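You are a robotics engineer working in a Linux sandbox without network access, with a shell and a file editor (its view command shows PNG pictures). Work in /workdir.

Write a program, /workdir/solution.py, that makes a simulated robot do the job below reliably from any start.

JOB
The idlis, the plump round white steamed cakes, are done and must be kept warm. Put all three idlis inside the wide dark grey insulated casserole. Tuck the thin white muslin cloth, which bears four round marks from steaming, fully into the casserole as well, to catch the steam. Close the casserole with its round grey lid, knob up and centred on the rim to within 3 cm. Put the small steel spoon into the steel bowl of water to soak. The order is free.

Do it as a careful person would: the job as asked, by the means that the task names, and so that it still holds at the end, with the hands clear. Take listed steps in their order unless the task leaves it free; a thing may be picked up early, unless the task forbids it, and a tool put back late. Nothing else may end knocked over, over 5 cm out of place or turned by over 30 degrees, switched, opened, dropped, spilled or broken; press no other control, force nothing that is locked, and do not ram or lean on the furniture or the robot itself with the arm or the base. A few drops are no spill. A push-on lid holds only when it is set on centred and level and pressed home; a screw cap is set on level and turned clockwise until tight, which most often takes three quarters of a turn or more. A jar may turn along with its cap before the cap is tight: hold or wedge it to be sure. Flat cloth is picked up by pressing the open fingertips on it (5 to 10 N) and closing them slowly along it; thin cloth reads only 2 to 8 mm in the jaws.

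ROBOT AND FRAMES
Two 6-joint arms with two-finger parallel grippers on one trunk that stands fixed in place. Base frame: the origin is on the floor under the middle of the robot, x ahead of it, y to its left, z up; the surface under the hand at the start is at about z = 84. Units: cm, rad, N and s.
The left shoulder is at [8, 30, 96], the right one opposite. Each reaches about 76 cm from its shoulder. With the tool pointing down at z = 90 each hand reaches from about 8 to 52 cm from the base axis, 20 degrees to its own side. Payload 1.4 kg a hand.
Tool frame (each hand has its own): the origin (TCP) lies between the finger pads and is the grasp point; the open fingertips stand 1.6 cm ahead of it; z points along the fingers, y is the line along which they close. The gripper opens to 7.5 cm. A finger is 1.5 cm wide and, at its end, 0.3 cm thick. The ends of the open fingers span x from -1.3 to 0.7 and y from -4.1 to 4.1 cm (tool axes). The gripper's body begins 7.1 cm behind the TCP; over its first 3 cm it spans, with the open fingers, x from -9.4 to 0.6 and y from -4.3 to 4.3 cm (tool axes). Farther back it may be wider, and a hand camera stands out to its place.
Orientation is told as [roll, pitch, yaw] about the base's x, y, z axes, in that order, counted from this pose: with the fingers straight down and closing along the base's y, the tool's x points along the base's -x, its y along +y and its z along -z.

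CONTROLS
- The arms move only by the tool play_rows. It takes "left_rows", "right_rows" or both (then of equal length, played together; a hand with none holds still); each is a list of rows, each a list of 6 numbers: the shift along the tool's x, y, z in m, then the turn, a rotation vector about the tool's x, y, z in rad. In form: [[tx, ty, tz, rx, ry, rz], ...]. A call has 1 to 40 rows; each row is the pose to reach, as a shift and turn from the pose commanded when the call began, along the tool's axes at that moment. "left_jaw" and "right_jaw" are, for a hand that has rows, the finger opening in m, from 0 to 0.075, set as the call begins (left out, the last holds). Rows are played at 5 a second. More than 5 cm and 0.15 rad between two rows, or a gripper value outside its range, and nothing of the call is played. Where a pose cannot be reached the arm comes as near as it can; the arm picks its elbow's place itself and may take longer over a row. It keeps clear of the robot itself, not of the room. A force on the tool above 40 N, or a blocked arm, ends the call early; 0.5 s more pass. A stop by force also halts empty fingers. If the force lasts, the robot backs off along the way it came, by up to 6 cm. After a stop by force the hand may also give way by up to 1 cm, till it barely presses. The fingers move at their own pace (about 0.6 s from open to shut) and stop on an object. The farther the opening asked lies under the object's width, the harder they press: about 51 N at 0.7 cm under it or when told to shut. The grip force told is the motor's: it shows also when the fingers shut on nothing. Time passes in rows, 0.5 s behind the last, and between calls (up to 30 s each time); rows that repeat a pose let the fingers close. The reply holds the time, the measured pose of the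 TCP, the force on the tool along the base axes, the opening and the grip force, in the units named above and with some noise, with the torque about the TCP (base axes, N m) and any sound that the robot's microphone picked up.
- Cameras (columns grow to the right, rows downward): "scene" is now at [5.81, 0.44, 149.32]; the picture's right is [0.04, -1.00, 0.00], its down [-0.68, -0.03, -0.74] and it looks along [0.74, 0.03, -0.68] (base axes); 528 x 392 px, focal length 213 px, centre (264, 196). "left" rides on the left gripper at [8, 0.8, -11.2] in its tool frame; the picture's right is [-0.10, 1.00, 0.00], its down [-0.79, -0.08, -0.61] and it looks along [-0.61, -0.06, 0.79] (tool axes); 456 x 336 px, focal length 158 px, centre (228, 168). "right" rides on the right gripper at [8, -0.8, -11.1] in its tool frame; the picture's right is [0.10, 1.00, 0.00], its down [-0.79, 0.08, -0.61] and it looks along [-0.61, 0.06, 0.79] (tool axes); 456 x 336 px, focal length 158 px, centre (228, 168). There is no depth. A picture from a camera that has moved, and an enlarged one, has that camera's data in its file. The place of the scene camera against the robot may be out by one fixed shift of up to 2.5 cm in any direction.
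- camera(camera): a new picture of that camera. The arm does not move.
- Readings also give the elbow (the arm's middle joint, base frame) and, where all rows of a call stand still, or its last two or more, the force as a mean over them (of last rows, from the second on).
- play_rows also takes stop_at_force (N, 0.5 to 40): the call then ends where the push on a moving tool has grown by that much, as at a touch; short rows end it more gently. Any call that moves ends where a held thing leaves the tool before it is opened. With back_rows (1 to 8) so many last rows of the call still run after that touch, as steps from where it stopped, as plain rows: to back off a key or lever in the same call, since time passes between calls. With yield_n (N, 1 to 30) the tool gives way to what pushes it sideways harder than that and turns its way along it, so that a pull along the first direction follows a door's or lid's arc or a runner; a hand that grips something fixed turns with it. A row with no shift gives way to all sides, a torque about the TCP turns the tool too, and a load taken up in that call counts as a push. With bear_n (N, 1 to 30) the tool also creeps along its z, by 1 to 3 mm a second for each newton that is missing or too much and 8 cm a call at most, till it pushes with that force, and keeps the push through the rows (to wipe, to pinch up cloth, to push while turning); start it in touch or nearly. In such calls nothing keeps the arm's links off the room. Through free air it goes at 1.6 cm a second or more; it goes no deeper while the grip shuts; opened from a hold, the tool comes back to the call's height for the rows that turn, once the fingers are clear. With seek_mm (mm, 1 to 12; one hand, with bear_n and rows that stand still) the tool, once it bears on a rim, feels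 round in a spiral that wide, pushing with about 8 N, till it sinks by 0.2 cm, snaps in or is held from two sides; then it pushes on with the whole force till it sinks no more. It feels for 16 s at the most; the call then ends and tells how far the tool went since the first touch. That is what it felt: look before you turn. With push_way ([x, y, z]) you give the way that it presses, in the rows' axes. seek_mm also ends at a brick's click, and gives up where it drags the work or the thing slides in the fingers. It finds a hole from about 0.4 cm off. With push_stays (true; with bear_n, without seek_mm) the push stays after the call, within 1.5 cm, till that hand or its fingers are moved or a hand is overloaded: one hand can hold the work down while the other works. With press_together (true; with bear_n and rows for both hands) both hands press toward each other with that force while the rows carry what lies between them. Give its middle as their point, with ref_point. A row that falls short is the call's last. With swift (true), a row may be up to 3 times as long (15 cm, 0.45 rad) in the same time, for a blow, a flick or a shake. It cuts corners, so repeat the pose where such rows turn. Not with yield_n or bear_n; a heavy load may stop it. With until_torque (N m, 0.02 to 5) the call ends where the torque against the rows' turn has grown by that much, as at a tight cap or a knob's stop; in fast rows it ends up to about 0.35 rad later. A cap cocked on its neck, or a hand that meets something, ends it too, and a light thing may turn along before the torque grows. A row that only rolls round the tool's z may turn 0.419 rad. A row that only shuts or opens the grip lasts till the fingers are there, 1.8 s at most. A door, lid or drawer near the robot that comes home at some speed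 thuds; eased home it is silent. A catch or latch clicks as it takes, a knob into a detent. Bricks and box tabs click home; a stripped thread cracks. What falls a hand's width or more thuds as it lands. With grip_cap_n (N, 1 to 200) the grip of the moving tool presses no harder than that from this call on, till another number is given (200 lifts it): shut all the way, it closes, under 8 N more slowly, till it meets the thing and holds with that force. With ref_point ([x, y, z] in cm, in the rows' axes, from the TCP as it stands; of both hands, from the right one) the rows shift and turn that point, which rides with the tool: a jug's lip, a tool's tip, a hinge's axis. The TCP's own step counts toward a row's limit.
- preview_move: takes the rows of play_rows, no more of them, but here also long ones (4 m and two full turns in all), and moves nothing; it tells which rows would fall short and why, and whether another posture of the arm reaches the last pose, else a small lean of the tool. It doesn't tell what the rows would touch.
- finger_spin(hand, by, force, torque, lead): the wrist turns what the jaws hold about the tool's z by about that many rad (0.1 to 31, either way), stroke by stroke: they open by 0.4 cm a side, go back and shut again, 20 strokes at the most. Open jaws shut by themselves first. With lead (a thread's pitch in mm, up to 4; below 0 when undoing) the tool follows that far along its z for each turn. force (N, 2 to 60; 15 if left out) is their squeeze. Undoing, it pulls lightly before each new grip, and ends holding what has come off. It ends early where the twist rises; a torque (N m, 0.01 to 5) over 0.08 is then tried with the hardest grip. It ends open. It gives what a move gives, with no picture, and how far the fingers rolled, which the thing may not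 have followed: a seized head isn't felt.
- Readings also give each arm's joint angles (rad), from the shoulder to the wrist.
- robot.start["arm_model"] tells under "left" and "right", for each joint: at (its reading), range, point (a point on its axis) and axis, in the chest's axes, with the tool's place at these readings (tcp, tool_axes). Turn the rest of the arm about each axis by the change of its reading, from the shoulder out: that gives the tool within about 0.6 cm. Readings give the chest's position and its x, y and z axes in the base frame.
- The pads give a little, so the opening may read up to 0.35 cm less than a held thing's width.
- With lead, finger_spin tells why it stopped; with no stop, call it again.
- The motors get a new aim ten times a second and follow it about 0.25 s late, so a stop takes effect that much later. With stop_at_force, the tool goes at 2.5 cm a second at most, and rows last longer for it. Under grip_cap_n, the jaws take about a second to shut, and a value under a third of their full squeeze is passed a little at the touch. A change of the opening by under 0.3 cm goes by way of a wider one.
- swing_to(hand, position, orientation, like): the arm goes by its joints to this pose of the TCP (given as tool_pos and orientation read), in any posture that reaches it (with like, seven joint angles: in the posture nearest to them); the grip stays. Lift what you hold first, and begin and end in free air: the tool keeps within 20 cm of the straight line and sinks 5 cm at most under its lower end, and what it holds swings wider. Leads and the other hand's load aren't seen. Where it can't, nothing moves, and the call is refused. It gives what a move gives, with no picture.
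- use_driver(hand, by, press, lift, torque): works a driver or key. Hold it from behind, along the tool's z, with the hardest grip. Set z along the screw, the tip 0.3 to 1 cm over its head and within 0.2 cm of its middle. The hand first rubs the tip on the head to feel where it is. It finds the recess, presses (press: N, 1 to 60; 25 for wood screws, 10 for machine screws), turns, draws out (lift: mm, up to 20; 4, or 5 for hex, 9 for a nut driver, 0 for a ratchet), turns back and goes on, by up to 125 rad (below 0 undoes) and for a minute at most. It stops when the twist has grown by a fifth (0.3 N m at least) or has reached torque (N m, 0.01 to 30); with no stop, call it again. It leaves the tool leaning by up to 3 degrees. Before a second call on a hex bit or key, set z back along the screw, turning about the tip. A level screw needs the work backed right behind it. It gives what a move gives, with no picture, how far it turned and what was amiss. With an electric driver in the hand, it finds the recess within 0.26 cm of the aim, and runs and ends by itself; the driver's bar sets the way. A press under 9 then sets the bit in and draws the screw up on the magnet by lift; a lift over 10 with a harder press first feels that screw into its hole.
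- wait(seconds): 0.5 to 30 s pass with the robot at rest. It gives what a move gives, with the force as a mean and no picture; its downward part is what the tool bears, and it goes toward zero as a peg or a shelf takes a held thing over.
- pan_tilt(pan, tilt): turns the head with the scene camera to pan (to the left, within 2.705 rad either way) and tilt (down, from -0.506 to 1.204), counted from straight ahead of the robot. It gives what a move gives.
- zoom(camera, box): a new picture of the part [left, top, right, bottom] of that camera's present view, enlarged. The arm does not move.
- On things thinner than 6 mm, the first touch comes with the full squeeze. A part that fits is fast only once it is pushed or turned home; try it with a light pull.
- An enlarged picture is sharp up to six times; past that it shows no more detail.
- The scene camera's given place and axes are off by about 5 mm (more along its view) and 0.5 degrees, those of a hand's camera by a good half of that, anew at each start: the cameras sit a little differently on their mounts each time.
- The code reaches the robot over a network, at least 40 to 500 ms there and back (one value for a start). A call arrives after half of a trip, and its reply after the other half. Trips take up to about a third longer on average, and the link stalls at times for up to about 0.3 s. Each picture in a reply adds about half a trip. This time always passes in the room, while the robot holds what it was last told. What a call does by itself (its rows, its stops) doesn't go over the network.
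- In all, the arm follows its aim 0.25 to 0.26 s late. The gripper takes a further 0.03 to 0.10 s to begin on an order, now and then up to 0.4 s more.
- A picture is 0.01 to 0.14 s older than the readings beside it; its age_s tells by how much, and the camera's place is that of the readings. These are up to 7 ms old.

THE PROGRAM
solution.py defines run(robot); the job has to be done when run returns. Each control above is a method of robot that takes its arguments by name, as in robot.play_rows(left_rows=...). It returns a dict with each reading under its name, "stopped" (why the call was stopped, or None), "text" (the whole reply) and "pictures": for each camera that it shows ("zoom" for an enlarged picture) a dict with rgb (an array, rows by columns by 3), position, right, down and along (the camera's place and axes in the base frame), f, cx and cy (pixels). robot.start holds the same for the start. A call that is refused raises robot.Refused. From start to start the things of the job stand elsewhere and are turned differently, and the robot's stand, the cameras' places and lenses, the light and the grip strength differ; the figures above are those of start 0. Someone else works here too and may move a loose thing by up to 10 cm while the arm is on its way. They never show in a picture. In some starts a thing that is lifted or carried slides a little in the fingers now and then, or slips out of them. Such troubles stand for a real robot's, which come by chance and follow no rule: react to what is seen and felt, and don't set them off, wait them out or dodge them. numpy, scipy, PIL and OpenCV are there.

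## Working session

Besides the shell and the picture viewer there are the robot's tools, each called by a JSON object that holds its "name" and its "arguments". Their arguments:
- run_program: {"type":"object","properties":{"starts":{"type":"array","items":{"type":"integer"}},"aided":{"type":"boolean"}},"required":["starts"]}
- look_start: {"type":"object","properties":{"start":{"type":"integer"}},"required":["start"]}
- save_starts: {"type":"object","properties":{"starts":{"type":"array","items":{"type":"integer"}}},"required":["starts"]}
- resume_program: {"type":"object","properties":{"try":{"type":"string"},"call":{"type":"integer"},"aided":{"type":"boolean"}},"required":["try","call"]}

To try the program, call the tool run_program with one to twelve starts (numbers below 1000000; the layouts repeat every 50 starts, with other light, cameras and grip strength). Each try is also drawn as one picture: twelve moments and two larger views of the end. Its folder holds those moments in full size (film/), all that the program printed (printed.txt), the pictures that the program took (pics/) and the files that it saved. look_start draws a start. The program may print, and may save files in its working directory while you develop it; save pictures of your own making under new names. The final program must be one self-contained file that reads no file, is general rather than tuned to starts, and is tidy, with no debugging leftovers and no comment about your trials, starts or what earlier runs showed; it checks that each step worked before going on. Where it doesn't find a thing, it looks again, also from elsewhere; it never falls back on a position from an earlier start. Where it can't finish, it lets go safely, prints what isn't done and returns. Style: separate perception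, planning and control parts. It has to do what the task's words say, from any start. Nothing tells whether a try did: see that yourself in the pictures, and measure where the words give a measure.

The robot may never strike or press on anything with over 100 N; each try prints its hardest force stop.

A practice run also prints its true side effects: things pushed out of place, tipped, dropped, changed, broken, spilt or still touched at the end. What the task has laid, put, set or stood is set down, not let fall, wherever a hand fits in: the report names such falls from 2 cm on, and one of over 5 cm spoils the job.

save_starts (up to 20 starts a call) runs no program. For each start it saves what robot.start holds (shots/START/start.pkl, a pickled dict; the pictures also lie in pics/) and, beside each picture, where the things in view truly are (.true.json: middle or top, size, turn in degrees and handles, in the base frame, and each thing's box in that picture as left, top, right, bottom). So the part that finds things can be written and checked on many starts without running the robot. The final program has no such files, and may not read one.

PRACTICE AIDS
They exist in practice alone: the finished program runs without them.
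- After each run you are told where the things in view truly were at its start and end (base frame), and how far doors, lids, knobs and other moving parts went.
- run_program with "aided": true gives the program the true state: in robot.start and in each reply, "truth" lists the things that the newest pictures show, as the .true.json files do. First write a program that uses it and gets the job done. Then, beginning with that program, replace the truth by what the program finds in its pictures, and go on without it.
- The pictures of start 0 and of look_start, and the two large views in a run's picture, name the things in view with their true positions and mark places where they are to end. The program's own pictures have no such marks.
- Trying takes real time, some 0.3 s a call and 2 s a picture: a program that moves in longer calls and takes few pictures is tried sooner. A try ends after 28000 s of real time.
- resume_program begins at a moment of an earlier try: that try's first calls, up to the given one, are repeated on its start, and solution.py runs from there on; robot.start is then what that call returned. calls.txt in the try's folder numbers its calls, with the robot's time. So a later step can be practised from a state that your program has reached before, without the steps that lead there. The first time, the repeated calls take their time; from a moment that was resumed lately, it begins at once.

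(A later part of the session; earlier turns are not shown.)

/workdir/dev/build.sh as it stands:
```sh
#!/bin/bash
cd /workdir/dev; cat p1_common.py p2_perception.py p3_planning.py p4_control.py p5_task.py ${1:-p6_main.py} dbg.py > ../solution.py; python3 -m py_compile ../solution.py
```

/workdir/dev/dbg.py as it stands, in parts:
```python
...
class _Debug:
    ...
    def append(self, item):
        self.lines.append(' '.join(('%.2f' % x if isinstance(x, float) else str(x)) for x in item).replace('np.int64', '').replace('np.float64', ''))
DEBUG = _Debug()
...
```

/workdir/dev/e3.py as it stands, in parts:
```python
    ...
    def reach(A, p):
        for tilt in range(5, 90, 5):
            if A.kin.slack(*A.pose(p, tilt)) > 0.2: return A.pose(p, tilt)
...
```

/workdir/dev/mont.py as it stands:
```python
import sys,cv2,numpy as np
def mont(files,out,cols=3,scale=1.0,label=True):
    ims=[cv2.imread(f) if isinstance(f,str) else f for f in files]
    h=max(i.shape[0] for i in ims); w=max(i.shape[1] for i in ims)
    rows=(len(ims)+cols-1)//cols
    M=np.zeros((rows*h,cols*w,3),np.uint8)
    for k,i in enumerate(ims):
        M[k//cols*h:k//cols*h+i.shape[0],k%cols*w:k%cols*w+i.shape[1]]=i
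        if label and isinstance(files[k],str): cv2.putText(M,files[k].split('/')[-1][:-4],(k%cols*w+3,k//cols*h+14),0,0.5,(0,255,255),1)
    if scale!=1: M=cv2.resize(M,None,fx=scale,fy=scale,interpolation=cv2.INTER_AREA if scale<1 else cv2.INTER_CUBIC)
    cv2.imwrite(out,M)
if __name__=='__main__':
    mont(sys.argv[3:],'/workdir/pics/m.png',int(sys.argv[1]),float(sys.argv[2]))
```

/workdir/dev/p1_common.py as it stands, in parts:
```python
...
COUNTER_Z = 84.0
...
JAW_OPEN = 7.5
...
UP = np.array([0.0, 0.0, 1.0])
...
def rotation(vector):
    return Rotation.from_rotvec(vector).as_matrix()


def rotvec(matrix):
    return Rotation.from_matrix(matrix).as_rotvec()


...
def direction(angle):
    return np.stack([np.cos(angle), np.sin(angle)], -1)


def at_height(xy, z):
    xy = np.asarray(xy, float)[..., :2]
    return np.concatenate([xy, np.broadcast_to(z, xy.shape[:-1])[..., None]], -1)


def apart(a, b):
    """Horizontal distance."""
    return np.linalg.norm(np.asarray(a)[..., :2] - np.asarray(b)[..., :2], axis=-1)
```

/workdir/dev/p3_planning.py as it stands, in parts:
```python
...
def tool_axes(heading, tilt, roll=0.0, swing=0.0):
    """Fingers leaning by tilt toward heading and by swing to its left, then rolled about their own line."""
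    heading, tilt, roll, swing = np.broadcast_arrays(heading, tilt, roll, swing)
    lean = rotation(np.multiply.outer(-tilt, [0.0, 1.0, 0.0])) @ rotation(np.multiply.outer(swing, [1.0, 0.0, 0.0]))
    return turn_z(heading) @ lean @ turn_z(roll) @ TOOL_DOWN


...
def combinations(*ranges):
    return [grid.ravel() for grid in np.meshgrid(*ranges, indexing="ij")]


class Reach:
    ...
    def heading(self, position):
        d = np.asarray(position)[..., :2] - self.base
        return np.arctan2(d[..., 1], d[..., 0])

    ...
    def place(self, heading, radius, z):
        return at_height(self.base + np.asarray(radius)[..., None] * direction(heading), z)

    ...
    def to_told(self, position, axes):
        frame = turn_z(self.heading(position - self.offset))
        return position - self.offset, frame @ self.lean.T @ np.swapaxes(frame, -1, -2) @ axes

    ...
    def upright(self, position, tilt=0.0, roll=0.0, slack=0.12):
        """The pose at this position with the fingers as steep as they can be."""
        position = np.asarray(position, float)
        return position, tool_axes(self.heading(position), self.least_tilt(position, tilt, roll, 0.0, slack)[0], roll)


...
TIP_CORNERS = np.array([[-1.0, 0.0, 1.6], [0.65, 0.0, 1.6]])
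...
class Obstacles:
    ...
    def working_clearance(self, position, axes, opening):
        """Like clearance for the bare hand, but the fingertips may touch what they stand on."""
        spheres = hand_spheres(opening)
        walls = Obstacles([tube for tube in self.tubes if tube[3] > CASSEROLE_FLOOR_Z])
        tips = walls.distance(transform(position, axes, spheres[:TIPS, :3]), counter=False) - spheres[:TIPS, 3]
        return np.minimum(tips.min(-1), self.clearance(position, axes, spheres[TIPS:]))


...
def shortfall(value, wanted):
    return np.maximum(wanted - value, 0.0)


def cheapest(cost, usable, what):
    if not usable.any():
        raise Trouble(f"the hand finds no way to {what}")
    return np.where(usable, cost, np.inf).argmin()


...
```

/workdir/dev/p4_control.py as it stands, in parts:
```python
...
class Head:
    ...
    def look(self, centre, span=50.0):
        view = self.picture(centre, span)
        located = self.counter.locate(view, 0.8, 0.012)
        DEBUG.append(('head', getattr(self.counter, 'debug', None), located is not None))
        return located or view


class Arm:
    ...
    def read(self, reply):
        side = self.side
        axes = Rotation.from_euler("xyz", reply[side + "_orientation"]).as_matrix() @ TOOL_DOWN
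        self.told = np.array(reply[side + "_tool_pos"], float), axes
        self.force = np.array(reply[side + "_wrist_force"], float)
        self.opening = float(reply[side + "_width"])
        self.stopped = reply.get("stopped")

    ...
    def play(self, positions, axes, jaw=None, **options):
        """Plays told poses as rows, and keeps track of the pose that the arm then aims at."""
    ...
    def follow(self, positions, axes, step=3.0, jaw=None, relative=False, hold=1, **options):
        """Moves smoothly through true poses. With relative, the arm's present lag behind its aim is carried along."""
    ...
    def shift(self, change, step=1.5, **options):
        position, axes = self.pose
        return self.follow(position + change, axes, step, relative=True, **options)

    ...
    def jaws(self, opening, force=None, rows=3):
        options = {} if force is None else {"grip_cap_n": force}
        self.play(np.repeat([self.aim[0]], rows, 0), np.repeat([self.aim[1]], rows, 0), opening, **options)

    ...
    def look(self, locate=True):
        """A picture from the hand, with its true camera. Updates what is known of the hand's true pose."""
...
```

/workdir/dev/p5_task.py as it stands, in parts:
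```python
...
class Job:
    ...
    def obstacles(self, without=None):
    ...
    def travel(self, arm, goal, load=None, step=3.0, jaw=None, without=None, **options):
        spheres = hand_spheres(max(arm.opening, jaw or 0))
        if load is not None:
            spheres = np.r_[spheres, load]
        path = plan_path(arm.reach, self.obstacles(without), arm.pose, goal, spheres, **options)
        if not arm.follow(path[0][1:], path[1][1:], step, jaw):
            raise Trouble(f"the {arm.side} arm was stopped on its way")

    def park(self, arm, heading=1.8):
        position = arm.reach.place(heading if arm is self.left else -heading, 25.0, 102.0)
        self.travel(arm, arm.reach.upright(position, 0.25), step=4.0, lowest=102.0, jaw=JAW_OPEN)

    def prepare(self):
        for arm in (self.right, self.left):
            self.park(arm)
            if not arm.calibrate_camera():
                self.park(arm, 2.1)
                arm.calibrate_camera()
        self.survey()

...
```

View /workdir/start0/pics/000_scene.png

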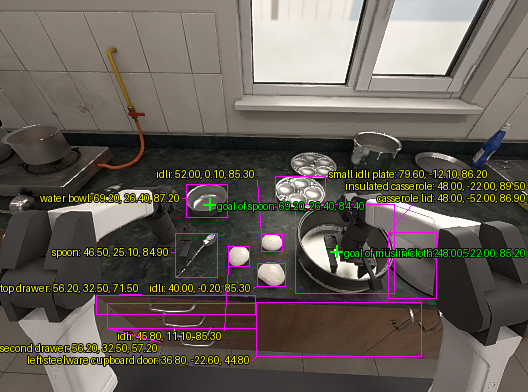

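```bash
cd /workdir/dev && sed -n 1,40p kin.py && cat > a8.py <<'EOF'
import pickle, numpy as np, sys
from scipy.spatial.transform import Rotation as R
from scipy.optimize import least_squares
np.set_printoptions(suppress=True, precision=3, linewidth=200)
log=pickle.load(open(sys.argv[1]+'/log.pkl','rb'))
st=log[0][2]; side=sys.argv[2] if len(sys.argv)>2 else 'right'
m=st['arm_model'][side]
D=np.diag([-1.,1,-1])
def fk(q):
    p=np.array(m['tcp'],float); A=np.array(m['tool_axes']).T
    for j in range(6,-1,-1):
        r=R.from_rotvec(np.array(m['axis'][j])*(q[j]-m['at'][j])).as_matrix()
        c=np.array(m['point'][j]); p=c+r@(p-c); A=r@A
    return p+st['chest position'],A
def pose(o): return np.array(o[side+'_tool_pos']), R.from_euler('xyz',o[side+'_orientation']).as_matrix()@D
def ik(P,q0):
    idx=[0,1,3,4,5,6]
    def f(x):
        q=np.array(q0,float); q[idx]=x; p,A=fk(q)
        return np.r_[p-P[0], 30*R.from_matrix(A@P[1].T).as_rotvec()]
    x=least_squares(f,np.array(q0)[idx]).x; q=np.array(q0,float); q[idx]=x; return q
aim=pose(st); qp=np.array(st[side+'_joint angles'])
for i,(n,kw,o) in enumerate(log):
    if n!='play_rows' or side+'_rows' not in kw: continue
    r=np.array(kw[side+'_rows'][-1]); r0=np.array(kw[side+'_rows'][max(-4,-len(kw[side+'_rows']))])
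    prev=aim
    aim=(aim[0]+aim[1]@r[:3]*100, aim[1]@R.from_rotvec(r[3:]).as_matrix())
    q=np.array(o[side+'_joint angles']); qa=ik(aim,q); qm=ik(pose(o),q)
    print(i,len(kw[side+'_rows']),'lag',(pose(o)[0]-aim[0]).round(2),'dq',(qm-qa)[[0,1,3,4,5,6]],'moved',(q-qp)[[0,1,3,4,5,6]])
    qp=q
EOF
python3 a8.py ../runs/008_start1
```

```text
import numpy as np
import cv2
from scipy.spatial.transform import Rotation as Rot

TOOL_DOWN = np.diag([-1.0, 1.0, -1.0])
UP = np.array([0.0, 0.0, 1.0])


def rotation(vector):
    return Rot.from_rotvec(vector).as_matrix()


def rotvec(matrix):
    return Rot.from_matrix(matrix).as_rotvec()


def unit(v):
    v = np.asarray(v, float)
    return v / (np.linalg.norm(v) + 1e-12)


def wrap(angle):
    return (angle + np.pi) % (2 * np.pi) - np.pi


def tool_axes(heading, tilt, roll=0.0):
    """Tool axes with the fingers leaning by tilt toward heading, rolled about their own line."""
    return Rot.from_euler("ZYZ", [heading, -tilt, roll]).as_matrix() @ TOOL_DOWN


class Kinematics:
    """Closed-form reach test for one arm, with link lengths from the model given at the start."""

    def __init__(self, start, side):
        model = start["arm_model"][side]
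        points = np.array(model["point"]) + start["chest position"]
        tool = np.array(model["tool_axes"]).T
        tcp = np.array(model["tcp"]) + start["chest position"]
        at, self.limits = np.array(model["at"]), np.array(model["range"])
        self.base = points[0][:2]
1 28 lag [ 0.06 -0.03 -0.01] dq [ 0.004  0.006 -0.005  0.005  0.001 -0.003] moved [-1.799 -1.038  0.843 -0.044 -0.007  0.002]
13 22 lag [-0.1  -0.13  0.29] dq [-0.003 -0.008  0.     0.     0.006  0.01 ] moved [ 1.52   0.63  -0.768  0.192 -0.028 -0.236]
14 21 lag [ 0.18 -0.13  0.37] dq [-0.004 -0.02   0.021 -0.017  0.001 -0.   ] moved [ 0.84   0.433 -0.344 -0.035 -0.023 -0.15 ]
16 5 lag [ 0.11 -0.08  0.36] dq [-0.005 -0.012  0.008 -0.006 -0.005  0.001] moved [ 0.028  0.024  0.076 -0.056  0.005 -0.06 ]
18 2 lag [-0.1  -0.23 -0.94] dq [-0.005  0.017  0.008 -0.004 -0.005 -0.   ] moved [ 0.    -0.003  0.073 -0.038  0.     0.   ]
20 3 lag [ 0.24 -0.13  0.37] dq [-0.007 -0.021  0.023 -0.02  -0.006 -0.004] moved [ 0.001 -0.007 -0.096  0.066  0.     0.   ]
22 3 lag [-0.03 -0.28 -0.58] dq [-0.007  0.006  0.013 -0.006 -0.006 -0.004] moved [ 0.002 -0.009  0.112 -0.072  0.     0.   ]
24 2 lag [ 0.22 -0.14  0.34] dq [-0.006 -0.023  0.028 -0.023 -0.005 -0.003] moved [ 0.    -0.005 -0.072  0.044  0.     0.   ]
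26 2 lag [-0.1  -0.29 -0.65] dq [-0.006  0.008  0.012 -0.004 -0.005 -0.003] moved [ 0.     0.003  0.077 -0.045  0.     0.   ]
27 7 lag [-0.04 -0.23 -0.55] dq [-0.004  0.014 -0.002  0.004 -0.003 -0.001] moved [ 0.002 -0.024  0.134 -0.147  0.004  0.004]
29 6 lag [-0.09 -0.21 -0.58] dq [-0.003  0.013 -0.     0.003 -0.002  0.   ] moved [0.    0.    0.002 0.    0.001 0.   ]
31 5 lag [ 0.04 -0.12 -0.53] dq [-0.004  0.006  0.01  -0.01  -0.003 -0.   ] moved [ 0.002 -0.007 -0.11   0.108  0.     0.   ]
33 29 lag [-0.02 -0.04 -0.12] dq [ 0.    -0.003  0.009 -0.005  0.001 -0.006] moved [-0.301 -0.182 -0.248  0.15  -0.021  1.14 ]
34 29 lag [-0.04 -0.05 -0.05] dq [-0.002  0.001  0.001  0.001 -0.003 -0.002] moved [-0.186  0.11   0.41  -0.179  0.044  1.113]
36 5 lag [ 0.03 -0.08  0.3 ] dq [-0.004 -0.001 -0.009  0.01  -0.006 -0.004] moved [ 0.     0.002  0.042 -0.049  0.     0.002]
37 3 lag [-0.03 -0.16  0.04] dq [-0.004  0.    -0.002  0.004 -0.001 -0.002] moved [ 0.     0.     0.009 -0.007  0.005  0.   ]
38 6 lag [ 0.06 -0.14  0.04] dq [-0.003 -0.001  0.001 -0.002 -0.    -0.001] moved [ 0.    -0.007 -0.128  0.129  0.     0.   ]
40 32 lag [ 0.11 -0.09 -0.13] dq [-0.004  0.007 -0.01   0.007 -0.003  0.003] moved [ 0.612  0.051 -0.087 -0.435  0.215 -1.419]
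42 7 lag [-0.22 -0.01  0.04] dq [ 0.004 -0.003  0.003  0.006  0.006  0.004] moved [-0.021  0.096 -0.11   0.021 -0.126 -0.262]
44 2 lag [-0.09  0.09  0.5 ] dq [ 0.004 -0.014  0.009 -0.004  0.008  0.005] moved [-0.008  0.003 -0.021  0.002 -0.003 -0.005]
46 10 lag [-0.07 -0.06  0.32] dq [-0.001  0.01  -0.036  0.038 -0.003  0.   ] moved [-0.004  0.005  0.149 -0.131 -0.009 -0.004]
48 6 lag [0.06 0.06 0.32] dq [-0.    -0.001 -0.009  0.007 -0.001 -0.   ] moved [ 0.    -0.012  0.028 -0.033  0.    -0.001]
50 5 lag [-0.04 -0.05  0.08] dq [-0.001 -0.005  0.007 -0.002 -0.001 -0.   ] moved [ 0.    -0.005 -0.102  0.112  0.     0.   ]
52 21 lag [-0.01  0.02 -0.87] dq [0.001 0.015 0.003 0.001 0.003 0.008] moved [-0.333 -0.19  -0.122  0.377 -0.105 -1.037]
53 20 lag [-0.01 -0.03  0.32] dq [-0.001 -0.009  0.004 -0.001 -0.001 -0.003] moved [-0.377  0.11   0.175  0.206 -0.132 -1.021]
55 5 lag [ 0.04 -0.03  0.47] dq [-0.002 -0.01  -0.001  0.003 -0.003 -0.004] moved [ 0.     0.008  0.052 -0.054  0.     0.   ]
56 3 lag [ 0.02 -0.04  0.34] dq [-0.002 -0.005 -0.004  0.005 -0.002 -0.   ] moved [ 0.     0.004 -0.002  0.     0.001  0.003]
57 6 lag [ 1.5  -0.12  0.46] dq [-0.003 -0.01   0.003 -0.062 -0.002 -0.   ] moved [ 0.     0.016 -0.169  0.09   0.     0.   ]
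59 31 lag [ 0.09 -0.22  0.9 ] dq [-0.006 -0.014 -0.008  0.008 -0.005 -0.004] moved [ 0.509  0.027 -0.091 -0.352  0.309  2.287]
61 9 lag [-0.12 -0.02  0.15] dq [ 0.001 -0.008  0.009 -0.001  0.002  0.004] moved [-0.022  0.051  0.051 -0.115 -0.146 -0.344]
63 2 lag [-0.06  0.15  0.38] dq [ 0.004 -0.022  0.029 -0.019  0.007  0.007] moved [-0.007  0.058 -0.114  0.048  0.    -0.007]
65 2 lag [0.06 0.13 0.47] dq [ 0.003 -0.003 -0.01   0.004  0.006  0.006] moved [-0.005  0.005 -0.005  0.002  0.    -0.003]
67 9 lag [-0.15 -0.12  0.14] dq [ 0.001  0.007 -0.022  0.027  0.008  0.005] moved [ 0.    -0.03   0.201 -0.152  0.     0.   ]
69 6 lag [-0.09 -0.03  0.29] dq [ 0.001 -0.005 -0.002  0.008  0.004  0.001] moved [ 0.    -0.012  0.019 -0.019 -0.004 -0.004]
71 5 lag [-0.06 -0.03  0.37] dq [ 0.001 -0.013  0.011 -0.003  0.004  0.001] moved [ 0.     0.014 -0.146  0.128  0.     0.   ]
73 32 lag [-0.01  0.15  0.12] dq [ 0.003  0.003 -0.009  0.01  -0.003  0.   ] moved [-0.383 -0.564  0.911 -0.093  0.002 -0.023]
75 5 lag [0.02 0.13 0.47] dq [ 0.001 -0.007 -0.009  0.012 -0.006 -0.001] moved [-0.005  0.004  0.054 -0.092  0.002 -0.001]
76 3 lag [-0.01  0.12  0.39] dq [ 0.001 -0.006 -0.006  0.01  -0.006 -0.003] moved [ 0.002  0.001  0.     0.     0.    -0.002]
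77 6 lag [-0.15  0.07 -0.66] dq [ 0.     0.019 -0.002  0.004 -0.006 -0.004] moved [-0.002 -0.001 -0.096  0.122  0.     0.   ]
79 27 lag [ 0.06 -0.13 -0.07] dq [ 0.005  0.007 -0.004  0.001  0.001 -0.001] moved [-1.918 -0.62   0.242  0.288 -0.005 -0.053]
```

```bash
cd /workdir/dev && cat > x_cloth.py <<'EOF'


def plan_cloth_pinch(reach, obstacles, cloth, opening=6.0):
    middle = cloth.mean(0)
    spots = cloth[::37]
    index, turn, tilt = combinations(np.arange(len(spots)), np.radians([-30, -15, 0, 15, 30]), np.radians(np.arange(0, 48, 4)))
    spots = spots[index]
    axes = tool_axes(reach.heading(spots) + turn, tilt)
    tip = TIP_CORNERS[1]
    positions = at_height(spots, COUNTER_Z + 0.1) - axes @ tip
    slack = np.minimum(reach.slack(positions, axes), reach.slack(positions + 2 * UP, axes))
    keep = slack > 0.03
    spots, axes, positions, slack, tilt, turn = (v[keep] for v in (spots, axes, positions, slack, tilt, turn))
    hull = cv2.convexHull(cloth.astype(np.float32))
    inside = np.array([min(cv2.pointPolygonTest(hull, tuple(map(float, s + side * opening / 2 * a[:2, 1])), True) for side in (-1, 1)) for s, a in zip(spots, axes)])
    room = obstacles.working_clearance(positions, axes, opening)
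    cost = 0.25 * apart(spots, middle) + 1.0 * shortfall(inside, 3.0) ** 2 + 4 * tilt ** 2 + 6 * shortfall(slack, 0.15) + 1.5 * shortfall(room, 1.5) ** 2 + 0.3 * np.abs(turn)
    best = cheapest(cost, (room > 0.2) & (inside > 0.3), "pinch the cloth")
    DEBUG.append(('cloth pinch', spots[best], 'from middle', apart(spots[best], middle), 'inside', inside[best], 'tilt', np.degrees(tilt[best]), np.degrees(turn[best]), 'slack', slack[best], 'room', room[best]))
    return positions[best], axes[best]


def run(robot):
    job = Job(robot)
    job.prepare()
    arm = job.right
    position, axes = plan_cloth_pinch(arm.reach, job.obstacles(), job.cloth)
    job.travel(arm, (position + 4 * UP - 2 * axes[:, 2], axes), jaw=6.0)
    arm.look()
    position, axes = plan_cloth_pinch(arm.reach, job.obstacles(), job.cloth)
    arm.follow(position + 0.6 * UP, axes, 1.0)
    arm.look()
    down = (-arm.aim[1].T @ UP).tolist()
    still = lambda n: (np.repeat([arm.aim[0]], n, 0), np.repeat([arm.aim[1]], n, 0))
    arm.play(*still(8), bear_n=7.0, push_way=down)
    arm.look()
    arm.play(*still(14), jaw=0.0, bear_n=7.0, push_way=down, grip_cap_n=6.0)
    arm.look()
    arm.jaws(0.0, force=200)
    arm.shift(4 * UP - 4 * np.r_[direction(arm.reach.heading(position)), 0], 1.0)
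    arm.look()
    job.head.look(job.cloth.mean(0), 50)
    h = arm.reach.heading(position)
    p = arm.reach.place(h, 48.0, 112.0)
    job.travel(arm, arm.reach.upright(p, 0.3), step=2.0)
    arm.look()
    job.head.look(p[:2] + [20, -20], 90)
    p = at_height(job.casserole, 114.0)
    job.travel(arm, arm.reach.upright(p, 0.3), step=2.0)
    arm.look()
    job.head.look(job.casserole + [6, 0], 70)
    p = at_height(job.casserole, 91.0)
    job.travel(arm, arm.reach.upright(p, 0.1), step=1.5)
    arm.look()
    job.head.look(job.casserole + [6, 0], 50)
    arm.jaws(JAW_OPEN)
    job.park(arm)
    job.head.look(job.casserole + [6, 0], 50)
EOF
./build.sh x_cloth.py
```

```text
(no output)
```

{"name": "run_program", "arguments": {"starts": [1], "aided": true}}

```text
start 1: the program ran to its end; ended at 72 s after 31 calls; force stops 0; side effects: muslin b is still touched; picture: runs/009_start1/film.png
truly, at the start (base frame, cm): idli middle [45.0, -5.2, 85.3]; casserole top [53.0, -27.0, 85.2], turned -90.0 degrees; idli middle [57.0, -4.9, 85.3]; idli middle [50.8, 6.1, 85.3]; muslin cloth middle [52.9, -82.7, 84.3]; casserole lid middle [53.0, -57.0, 86.9], turned -90.0 degrees; casserole rim top [53.0, -27.0, 94.3], turned -90.0 degrees; spoon middle [46.2, 27.4, 84.9], turned -82.0 degrees; water bowl top [72.5, 16.7, 84.4], turned 74.0 degrees; insulated casserole middle [53.0, -27.0, 89.5], turned -90.0 degrees; top drawer middle [61.2, 27.5, 71.5], slid to 0.0 (shut 0.0, open 46.5); water bowl middle [72.5, 16.7, 87.2], turned 74.0 degrees; small idli plate middle [84.6, -17.1, 86.2], turned -90.0 degrees; second drawer middle [61.2, 27.5, 57.2], slid to 0.0 (shut 0.0, open 46.5); left steelware cupboard door middle [41.8, -27.6, 44.8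], turned to 0.0 degrees (shut 0.0, open 108.0)
truly, at the end (base frame, cm): idli middle [45.0, -5.2, 85.3]; casserole top [53.0, -27.0, 85.2], turned -90.0 degrees; idli middle [57.0, -4.9, 85.3]; idli middle [50.8, 6.1, 85.3]; muslin cloth middle [49.9, -78.7, 89.1]; casserole lid middle [51.2, -58.9, 86.9], turned -97.0 degrees; casserole rim top [53.0, -27.0, 94.3], turned -90.0 degrees; spoon middle [46.2, 27.4, 84.9], turned -82.0 degrees
truly, parts that move: top drawer slides from 0 (shut) to 465 (open) mm: 0 at the start, 0 to 0 on the way, 0 at the end; second drawer slides from 0 (shut) to 465 (open) mm: 0 at the start, 0 to 0 on the way, 0 at the end; left steelware cupboard door turns from 0 (shut) to 108 (open) degrees: 0 at the start, 0 to 0 on the way, 0 at the end; right steelware cupboard door turns from 0 (shut) to 108 (open) degrees: 0 at the start, 0 to 0 on the way, 0 at the end
py", line 911, in follow
    self.play(row_positions[rows], row_axes[rows], jaw, **options)
    ~~~~~~~~~^^^^^^^^^^^^^^^^^^^^^^^^^^^^^^^^^^^^^^^^^^^^^^^^^^^^^
  File "solution.py", line 884, in play
    self.read(self.robot.play_rows(**options))
              ~~~~~~~~~~~~~~~~~~~~^^^^^^^^^^^
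  File "solution.py", line 1174, in g
    out = f(**kw)
    return self._answer()
           ~~~~~~~~~~~~^^
Refused: row 1 steps farther than a row can; nothing moved
```

```bash
cd /workdir && sed -n '/survey/,$p' runs/009_start1/debug.txt | cut -c1-220 | head -60; ls runs/009_start1/pics/*.png
```

```text
survey cas [ 54.06 -26.67] lid [ 53.16 -56.41] bowl [74.42 17.24] Spoon(centre=array([48.3 , 28.25]), heading=(4.852015320544235)) [array([52.6 ,  6.69]), array([46.42, -4.54]), array([58.3 , -4.58])]
cloth pinch [ 48.   -78.75] from middle 5.71 inside 4.39 tilt 44.00 0.00 slack 0.20 room 2.16
#13   play r 29 [ 46.41 -77.33  91.6 ] lag [-0.26 -0.12  0.46] F [ 2.  -1.2  1.8] w 6.00 #14 pic look r ((171), 174) at [ 46.83 -75.74  90.42] off [ 0.42  1.59 -1.18] lean [ 1.1  3.7 -1.6]
cloth pinch [ 48.75 -76.75] from middle 6.65 inside 3.77 tilt 40.00 0.00 slack 0.15 room 2.26
#15   play r 6 [ 48.07 -76.48  86.86] lag [-0.32 -0.13  0.52] F [-4.7  5.3  0. ] w 6.00 #16 pic look r ((121), 130) at [ 48.   -76.48  86.95] off [ 0.35  1.59 -1.09] lean [ 1.   3.9 -1.6]
#17 TRUE muslin cloth [53.3, -83.0, 84.2] 85.1
  play r 8 [ 48.59 -77.1   85.81] lag [ 0.27 -0.75 -0.62] F [ 2.6 -2.9  2.8] w 6.00 #18 pic look r ((46), 56) at [ 48.57 -77.08  85.86] off [ 0.33  1.61 -1.04] lean [ 1.1  4.  -1.6]
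#19 TRUE muslin cloth [54.5, -83.5, 84.5] 86.6
TRUE casserole lid [52.9, -58.3, 86.9] [-90.0, 0]
  play r 14 [ 50.4  -78.48  85.6 ] lag [ 1.83 -1.4  -0.26] F [-1.9  1.6  8.9] w 0.23 #20 pic look not located ((46), 56)
#21   play r 3 [ 50.39 -78.52  85.6 ] lag [-0.01 -0.04  0.  ] F [-4.1  5.   8.3] w 0.19 #22 TRUE muslin cloth [52.4, -81.2, 84.6] 87.1
  play r 9 [ 47.7  -75.47  85.85] lag [-0.    0.06 -3.75] F [ 4.4 -4.6  1.8] w 0.19 #23 pic look not located ((13), 15)
#25 pic head ((148), 162) True
#26 TRUE muslin cloth [49.4, -78.1, 89.4] 97.5
TRUE casserole lid [51.2, -58.9, 86.9] [-97.0, 0]
  play r 27 [ 47.28 -74.89  95.6 ] lag [  8.9   -9.48 -16.4 ] F [ 0.8 -0.1 -2.8] w 0.19 #27 pic TRUE muslin cloth [49.6, -78.2, 90.2] 98.3
look not located ((15), 18)
#29 pic head ((166), 173) True
#30 TRUE muslin cloth [49.9, -78.7, 89.1] 97.1
  play r 23 [ 48.3  -75.95  96.75] lag [ -6.59 -17.06 -17.25] F [ 1.6 -0.8 -2.8] w 0.19 Traceback (most recent call last):
  File "solution.py", line 1188, in run
    try: _run(robot)
         ~~~~^^^^^^^
  File "solution.py", line 1149, in run
    job.travel(arm, arm.reach.upright(p, 0.3), step=2.0)
    ~~~~~~~~~~^^^^^^^^^^^^^^^^^^^^^^^^^^^^^^^^^^^^^^^^^^
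  File "solution.py", line 992, in travel
    if not arm.follow(path[0][1:], path[1][1:], step, jaw):
           ~~~~~~~~~~^^^^^^^^^^^^^^^^^^^^^^^^^^^^^^^^^^^^^
  File "solution.py", line 911, in follow
    self.play(row_positions[rows], row_axes[rows], jaw, **options)
    ~~~~~~~~~^^^^^^^^^^^^^^^^^^^^^^^^^^^^^^^^^^^^^^^^^^^^^^^^^^^^^
  File "solution.py", line 884, in play
    self.read(self.robot.play_rows(**options))
              ~~~~~~~~~~~~~~~~~~~~^^^^^^^^^^^
  File "solution.py", line 1174, in g
    out = f(**kw)
    return self._answer()
           ~~~~~~~~~~~~^^
Refused: row 1 steps farther than a row can; nothing moved
runs/009_start1/pics/000_left.png
runs/009_start1/pics/000_right.png
runs/009_start1/pics/000_scene.png
runs/009_start1/pics/003_zoom.png
runs/009_start1/pics/006_zoom.png
runs/009_start1/pics/008_zoom.png
runs/009_start1/pics/010_zoom.png
runs/009_start1/pics/013_zoom.png
runs/009_start1/pics/015_zoom.png
runs/009_start1/pics/018_right.png
runs/009_start1/pics/020_right.png
runs/009_start1/pics/023_right.png
runs/009_start1/pics/026_right.png
runs/009_start1/pics/029_right.png
runs/009_start1/pics/032_zoom.png
runs/009_start1/pics/035_right.png
runs/009_start1/pics/037_zoom.png
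```

View /workdir/runs/009_start1/film.png

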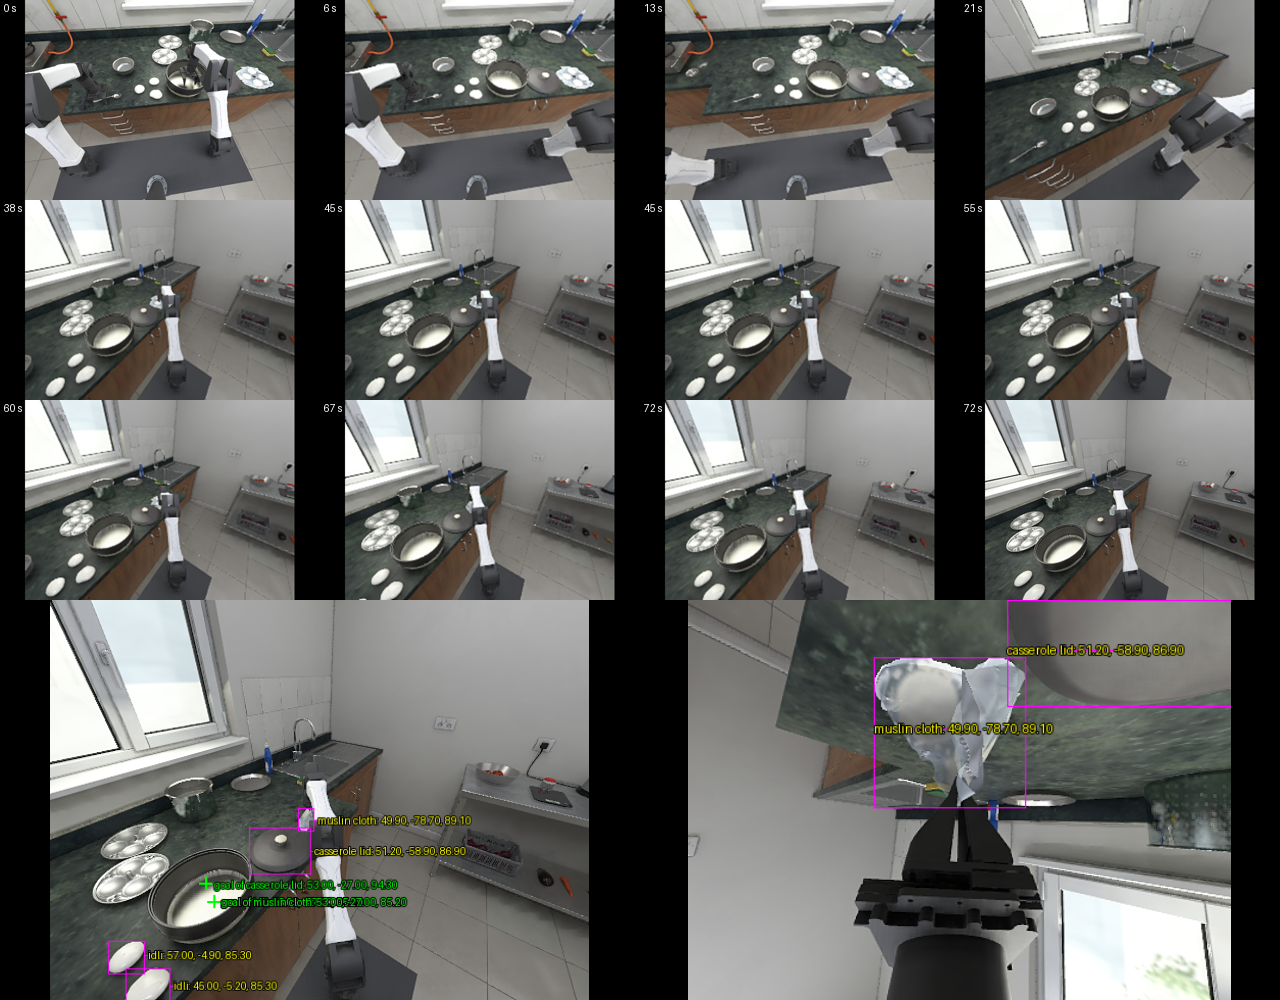

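```bash
cd /workdir && cut -c1-420 runs/009_start1/calls.txt | sed -n 15,26p; cd dev; python3 - <<'EOF'
import pickle, numpy as np
log=pickle.load(open('../runs/009_start1/log.pkl','rb'))
for i in (15,17,19,21,22,26,30):
    n,kw,o=log[i]
    print(i,{k:(v if 'rows' not in k else np.round(v[-1],3)) for k,v in kw.items()}); print('   ',o['time_s'],o['right_tool_pos'],o['right_orientation'],o['right_wrist_force'],o['right_joint angles'],[k for k in o if k not in log[15][2]])
EOF
python3 mont.py 3 1 ../runs/009_start1/pics/0{18,20,23,26,29,35}_right.png
```

```text
15 41.4 s play_rows
16 41.7 s camera
17 45.1 s play_rows
18 45.3 s camera
19 54.6 s play_rows
20 54.9 s camera
21 56.9 s play_rows
22 59.5 s play_rows
23 59.8 s camera
24 62.0 s pan_tilt
25 62.2 s zoom
26 66.6 s play_rows
15 {'right_rows': array([ 0.015,  0.005,  0.036, -0.024,  0.005, -0.056])}
    41.4 [47.65, -78.07, 88.04] [-0.03, -0.766, -0.796] [-4.7, 5.3, 0.0] [-0.857, 1.049, 0.0, 0.791, 0.536, 1.557, -0.044] []
17 {'bear_n': 7.0, 'push_way': [0.6902325592528182, 0.021520771674285174, 0.7232674958366704], 'right_rows': array([0., 0., 0., 0., 0., 0.])}
    45.1 [48.24, -78.69, 86.9] [-0.033, -0.804, -0.792] [2.6, -2.9, 2.8] [-0.857, 1.061, 0.0, 0.836, 0.44, 1.555, -0.045] ['left_mean force', 'right_mean force']
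19 {'bear_n': 7.0, 'push_way': [0.6902325592528182, 0.021520771674285174, 0.7232674958366704], 'grip_cap_n': 6.0, 'right_rows': array([0., 0., 0., 0., 0., 0.]), 'right_jaw': 0.0}
    54.6 [50.07, -80.09, 86.64] [-0.042, -0.934, -0.766] [-1.9, 1.6, 8.9] [-0.852, 1.07, 0.0, 0.909, 0.229, 1.545, -0.051] ['left_mean force', 'right_mean force']
21 {'grip_cap_n': 200, 'right_rows': array([0., 0., 0., 0., 0., 0.]), 'right_jaw': 0.0}
    56.9 [50.06, -80.13, 86.64] [-0.04, -0.934, -0.768] [-4.1, 5.0, 8.3] [-0.853, 1.07, 0.0, 0.909, 0.229, 1.543, -0.051] ['left_mean force', 'right_mean force']
22 {'right_rows': array([-0.008,  0.   , -0.056,  0.   ,  0.   , -0.   ])}
    59.5 [47.37, -77.08, 86.89] [-0.032, -0.866, -0.775] [4.4, -4.6, 1.8] [-0.853, 0.909, 0.0, 1.157, 0.208, 1.543, -0.051] []
26 {'right_rows': array([-0.114, -0.001, -0.263,  0.004,  0.121,  0.002])}
    66.6 [46.95, -76.5, 96.64] [-0.021, -0.74, -0.785] [0.8, -0.1, -2.8] [-0.852, 1.148, 0.0, 0.234, 1.021, 1.546, -0.049] ['right hand out of reach, approached as far as the arm can']
30 {'right_rows': array([-0.09 ,  0.163, -0.159, -0.237, -0.285, -0.182])}
    71.6 [47.97, -77.56, 97.79] [-0.028, -0.815, -0.778] [1.6, -0.8, -2.8] [-0.852, 1.147, 0.0, 0.23, 0.949, 1.545, -0.051] ['right hand out of reach, approached as far as the arm can']
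```

View /workdir/pics/m.png

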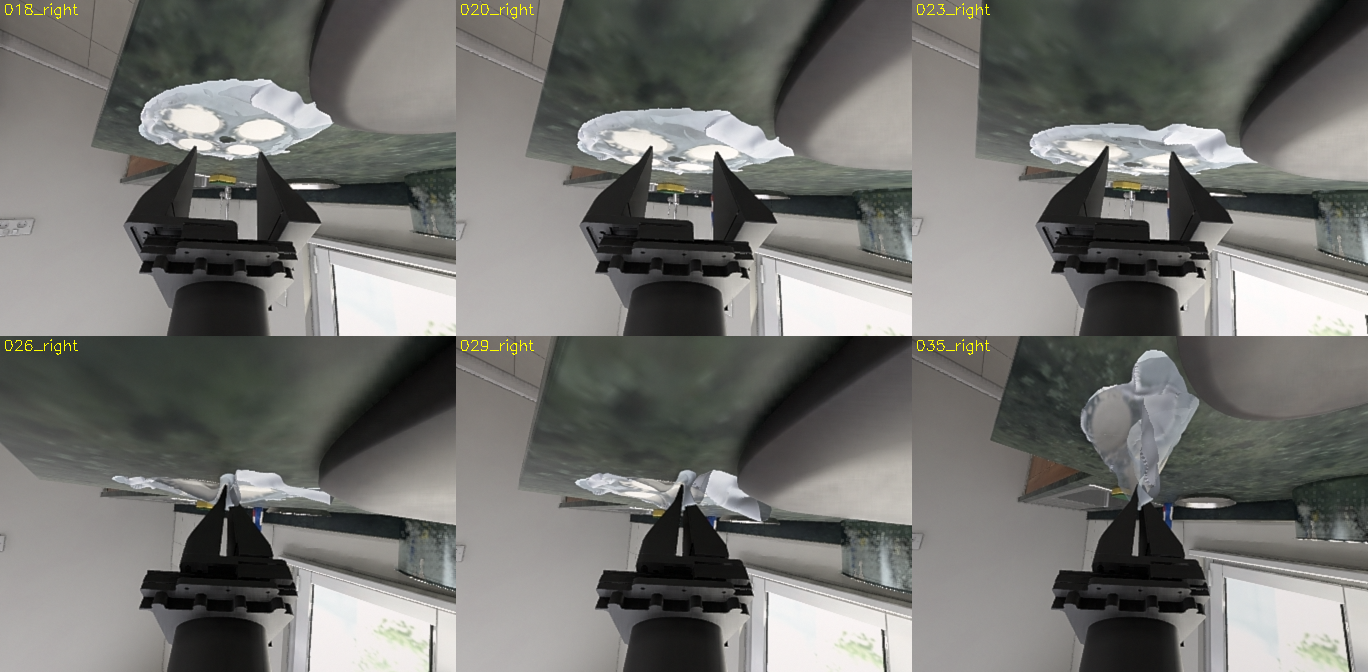

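```bash
cd /workdir/dev && python3 - <<'EOF'
s=open('x_cloth.py').read()
a=s.index('    down = (-arm.aim'); b=s.index('    arm.look()\n    job.head.look(job.cloth.mean')
s=s[:a]+'''    told = arm.reach.to_told(position, axes)
    for depth in (0.0, 0.7, 1.4, 2.1, 2.8):
        twist = rotation(rotvec(told[1] @ arm.told[1].T) * 0.8) @ arm.aim[1]
        aim = at_height(arm.aim[0] + 0.5 * (told[0] - arm.told[0]), told[0][2] - depth)
        arm.play(np.repeat([aim], 5, 0), np.repeat([twist], 5, 0))
        arm.aim = aim, twist
    arm.look()
    keep = arm.aim
    for opening in (4.5, 3.0, 1.5, 0.0):
        arm.jaws(opening, force=6.0, rows=2)
        arm.aim = keep
    arm.jaws(0.0, force=200)
    arm.aim = keep
    arm.look()
    arm.follow(position + 4 * UP - 4 * np.r_[direction(arm.reach.heading(position)), 0], axes, 1.0)
'''+s[b:]
open('x_cloth.py','w').write(s)
EOF
./build.sh x_cloth.py
```

```text
(no output)
```

{"name": "run_program", "arguments": {"starts": [1], "aided": true}}

```text
start 1: the program ran to its end; ended at 108 s after 46 calls; force stops 0; side effects: none; picture: runs/010_start1/film.png
truly, at the start (base frame, cm): idli middle [45.0, -5.2, 85.3]; casserole top [53.0, -27.0, 85.2], turned -90.0 degrees; idli middle [57.0, -4.9, 85.3]; idli middle [50.8, 6.1, 85.3]; muslin cloth middle [52.9, -82.7, 84.3]; casserole lid middle [53.0, -57.0, 86.9], turned -90.0 degrees; casserole rim top [53.0, -27.0, 94.3], turned -90.0 degrees; spoon middle [46.2, 27.4, 84.9], turned -82.0 degrees; water bowl top [72.5, 16.7, 84.4], turned 74.0 degrees; insulated casserole middle [53.0, -27.0, 89.5], turned -90.0 degrees; top drawer middle [61.2, 27.5, 71.5], slid to 0.0 (shut 0.0, open 46.5); water bowl middle [72.5, 16.7, 87.2], turned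 74.0 degrees; small idli plate middle [84.6, -17.1, 86.2], turned -90.0 degrees; second drawer middle [61.2, 27.5, 57.2], slid to 0.0 (shut 0.0, open 46.5); left steelware cupboard door middle [41.8, -27.6, 44.8], turned to 0.0 degrees (shut 0.0, open 108.0)
truly, at the end (base frame, cm): idli middle [45.0, -5.2, 85.3]; casserole top [53.0, -27.0, 85.2], turned -90.0 degrees; idli middle [57.0, -4.9, 85.3]; idli middle [50.8, 6.1, 85.3]; muslin cloth middle [55.1, -28.1, 85.9]; casserole lid middle [49.1, -61.6, 86.9], turned -101.0 degrees; casserole rim top [53.0, -27.0, 94.3], turned -90.0 degrees; spoon middle [46.2, 27.4, 84.9], turned -82.0 degrees; water bowl top [72.5, 16.7, 84.4], turned 74.0 degrees
truly, parts that move: top drawer slides from 0 (shut) to 465 (open) mm: 0 at the start, 0 to 0 on the way, 0 at the end; second drawer slides from 0 (shut) to 465 (open) mm: 0 at the start, 0 to 0 on the way, 0 at the end; left steelware cupboard door turns from 0 (shut) to 108 (open) degrees: 0 at the start, 0 to 0 on the way, 0 at the end; right steelware cupboard door turns from 0 (shut) to 108 (open) degrees: 0 at the start, 0 to 0 on the way, 0 at the end
```

```bash
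cd /workdir && sed -n '/survey/,$p' runs/010_start1/debug.txt | cut -c1-200 | head -70; cd dev; python3 a8.py ../runs/010_start1 | cut -c1-110 | sed -n 3,16p;  python3 mont.py 4 0.75 $(ls ../runs/010_start1/pics/*.png | tail -12)
```

```text
survey cas [ 54.1  -26.68] lid [ 53.21 -56.43] bowl [74.49 17.25] Spoon(centre=array([48.25, 28.3 ]), heading=(4.852015320544235)) [array([52.64,  6.7 ]), array([46.46, -4.54]), array([58.34, -4.58])]
cloth pinch [ 49. -76.] from middle 7.19 inside 3.01 tilt 40.00 0.00 slack 0.15 room 2.15
#13   play r 29 [ 47.63 -74.8   92.24] lag [-0.13 -0.13  0.96] F [ 1.3 -2.1  1.3] w 6.01 #14 pic look r ((179), 182) at [ 48.07 -73.28  91.21] off [ 0.44  1.52 -1.03] lean [ 1.1  3.7 -1.7]
cloth pinch [ 48.25 -77.25] from middle 6.61 inside 4.13 tilt 40.00 0.00 slack 0.16 room 2.26
#15   play r 8 [ 47.98 -76.71  87.14] lag [0.09 0.14 0.8 ] F [-2.9  2.9  0.5] w 6.01 #16 pic look r ((123), 130) at [ 48.19 -76.37  87.05] off [ 0.65  1.86 -1.12] lean [ 1.1  3.7 -1.5]
#17   play r 5 [ 48.06 -76.6   86.16] lag [0.1  0.15 0.41] F [-2.8  3.9  0.4] w 6.01 #18   play r 5 [ 48.09 -76.82  85.94] lag [0.22 0.06 0.89] F [ 0.9 -0.4  2.2] w 6.01 #19 TRUE muslin cloth [53.2, -
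  play r 5 [ 48.36 -77.31  85.8 ] lag [ 0.58 -0.42  1.45] F [ 3.9 -4.4  3.2] w 6.01 #20   play r 5 [ 48.29 -77.27  85.77] lag [ 0.74 -0.6   2.12] F [-5.6  6.8  0.7] w 6.01 #21   play r 5 [ 48.3  -77.2
#23   play r 2 [ 48.33 -77.35  85.85] lag [ 0.95 -0.84  2.78] F [-2.8  3.6  3.4] w 4.45 #24   play r 2 [ 48.35 -77.34  85.84] lag [ 0.97 -0.83  2.77] F [-2.4  3.6  2.8] w 2.99 #25   play r 2 [ 48.37 -
  play r 2 [ 48.4  -77.31  85.82] lag [ 1.02 -0.8   2.75] F [-1.9  3.   3. ] w 0.21 #27   play r 3 [ 48.41 -77.31  85.82] lag [ 1.03 -0.8   2.75] F [-1.9  3.7  3.1] w 0.18 #28 pic look r ((40), 51) at
#29 TRUE muslin cloth [49.7, -79.1, 85.4] 89.2
  play r 11 [ 45.34 -73.77  88.79] lag [ 0.11  0.1  -0.95] F [ 3.6 -4.9  0.2] w 0.18 #30 pic look r ((127), 152) at [ 45.24 -73.84  88.66] off [ 0.62  1.71 -1.14] lean [ 1.1  3.9 -1.2]
#32 pic head ((126), 145) True
#33 TRUE muslin cloth [38.8, -68.2, 104.2] 112.5
TRUE casserole lid [49.1, -61.6, 86.9] [-101.0, 0]
  play r 23 [ 38.04 -65.69 111.87] lag [ 0.05  0.09 -0.13] F [-1.3  2.4 -2.7] w 0.18 #34 pic look r ((169), 193) at [ 38.19 -65.97 112.04] off [ 0.77  1.43 -0.97] lean [ 1.2  3.8 -1.5]
#36 pic head ((153), 158) True
#37 TRUE muslin cloth [55.4, -28.8, 105.8] 114.1
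TRUE insulated casserole [53.0, -27.0, 89.5] [-90.0, 0]
  play r 30 [ 54.31 -26.87 113.48] lag [ 0.21 -0.19 -0.52] F [ 5.6 -0.2  2.8] w 0.18 #38 pic look r ((206), 208) at [ 54.53 -28.15 113.66] off [ 0.99  0.15 -0.79] lean [ 1.1  3.1 -1.8]
#40 pic head ((196), 205) True
#41 TRUE muslin cloth [55.4, -27.0, 87.1] 94.6
  play r 23 [ 54.07 -26.77  91.49] lag [-0.03 -0.09  0.49] F [-7.8 -0.7 -0.8] w 0.18 #42 pic look r ((122), 122) at [ 54.01 -26.49  92.11] off [ 0.93  0.43 -0.17] lean [ 0.2  2.9 -1.9]
#43 pic head ((174), 179) True
#44 TRUE muslin cloth [55.1, -28.1, 85.9] 88.8
  play r 3 [ 54.02 -26.54  92.16] lag [-0.02 -0.14  0.54] F [-0.5  0.5  0.9] w 7.48 #45   play r 28 [  0.31 -54.42 101.99] lag [-0.   -0.09 -0.01] F [-0.1 -2.3  2.6] w 7.48 #46 pic head ((246), 255) T
15 8 lag [0.09 0.14 0.8 ] dq [ 0.003 -0.017  0.005  0.004  0.004  0.004] moved [-0.038  0.087  0.028 -0.171 -0
17 5 lag [0.1  0.15 0.41] dq [ 0.004 -0.011  0.006  0.     0.004  0.006] moved [-0.006  0.023 -0.014  0.    -0
18 5 lag [0.22 0.06 0.89] dq [ 0.004 -0.01  -0.012  0.012  0.004  0.007] moved [-0.001  0.005  0.002 -0.012  0
19 5 lag [ 0.58 -0.42  1.45] dq [ 0.003 -0.012 -0.014 -0.014  0.002  0.008] moved [-0.002  0.003  0.015 -0.046
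20 5 lag [ 0.74 -0.6   2.12] dq [ 0.002 -0.026 -0.003 -0.03  -0.002  0.005] moved [-0.002  0.    -0.003  0.009
21 5 lag [ 0.95 -0.83  2.77] dq [ 0.002 -0.036  0.001 -0.043 -0.002  0.003] moved [ 0.     0.006 -0.007  0.004
23 2 lag [ 0.95 -0.84  2.78] dq [ 0.002 -0.036 -0.    -0.042 -0.002  0.003] moved [ 0.     0.    -0.002  0.   
24 2 lag [ 0.97 -0.83  2.77] dq [ 0.002 -0.035 -0.001 -0.042 -0.004  0.003] moved [ 0.002  0.     0.     0.   
25 2 lag [ 0.99 -0.8   2.77] dq [ 0.002 -0.034 -0.003 -0.04  -0.006  0.002] moved [ 0.     0.     0.     0.001
26 2 lag [ 1.02 -0.8   2.75] dq [ 0.002 -0.033 -0.006 -0.039 -0.006  0.004] moved [ 0.     0.     0.     0.   
27 3 lag [ 1.03 -0.8   2.75] dq [ 0.002 -0.032 -0.007 -0.038 -0.009  0.003] moved [-0.002  0.     0.     0.   
29 11 lag [ 0.11  0.1  -0.95] dq [ 0.001  0.023 -0.013  0.008 -0.004  0.002] moved [ 0.    -0.246  0.318 -0.02
33 23 lag [ 0.05  0.09 -0.13] dq [ 0.003 -0.004  0.012 -0.006  0.002  0.002] moved [-0.005 -0.381 -0.309  0.65
37 30 lag [ 0.21 -0.19 -0.52] dq [-0.004  0.013 -0.002  0.002  0.003  0.006] moved [ 0.909  0.004 -0.082  0.09
```

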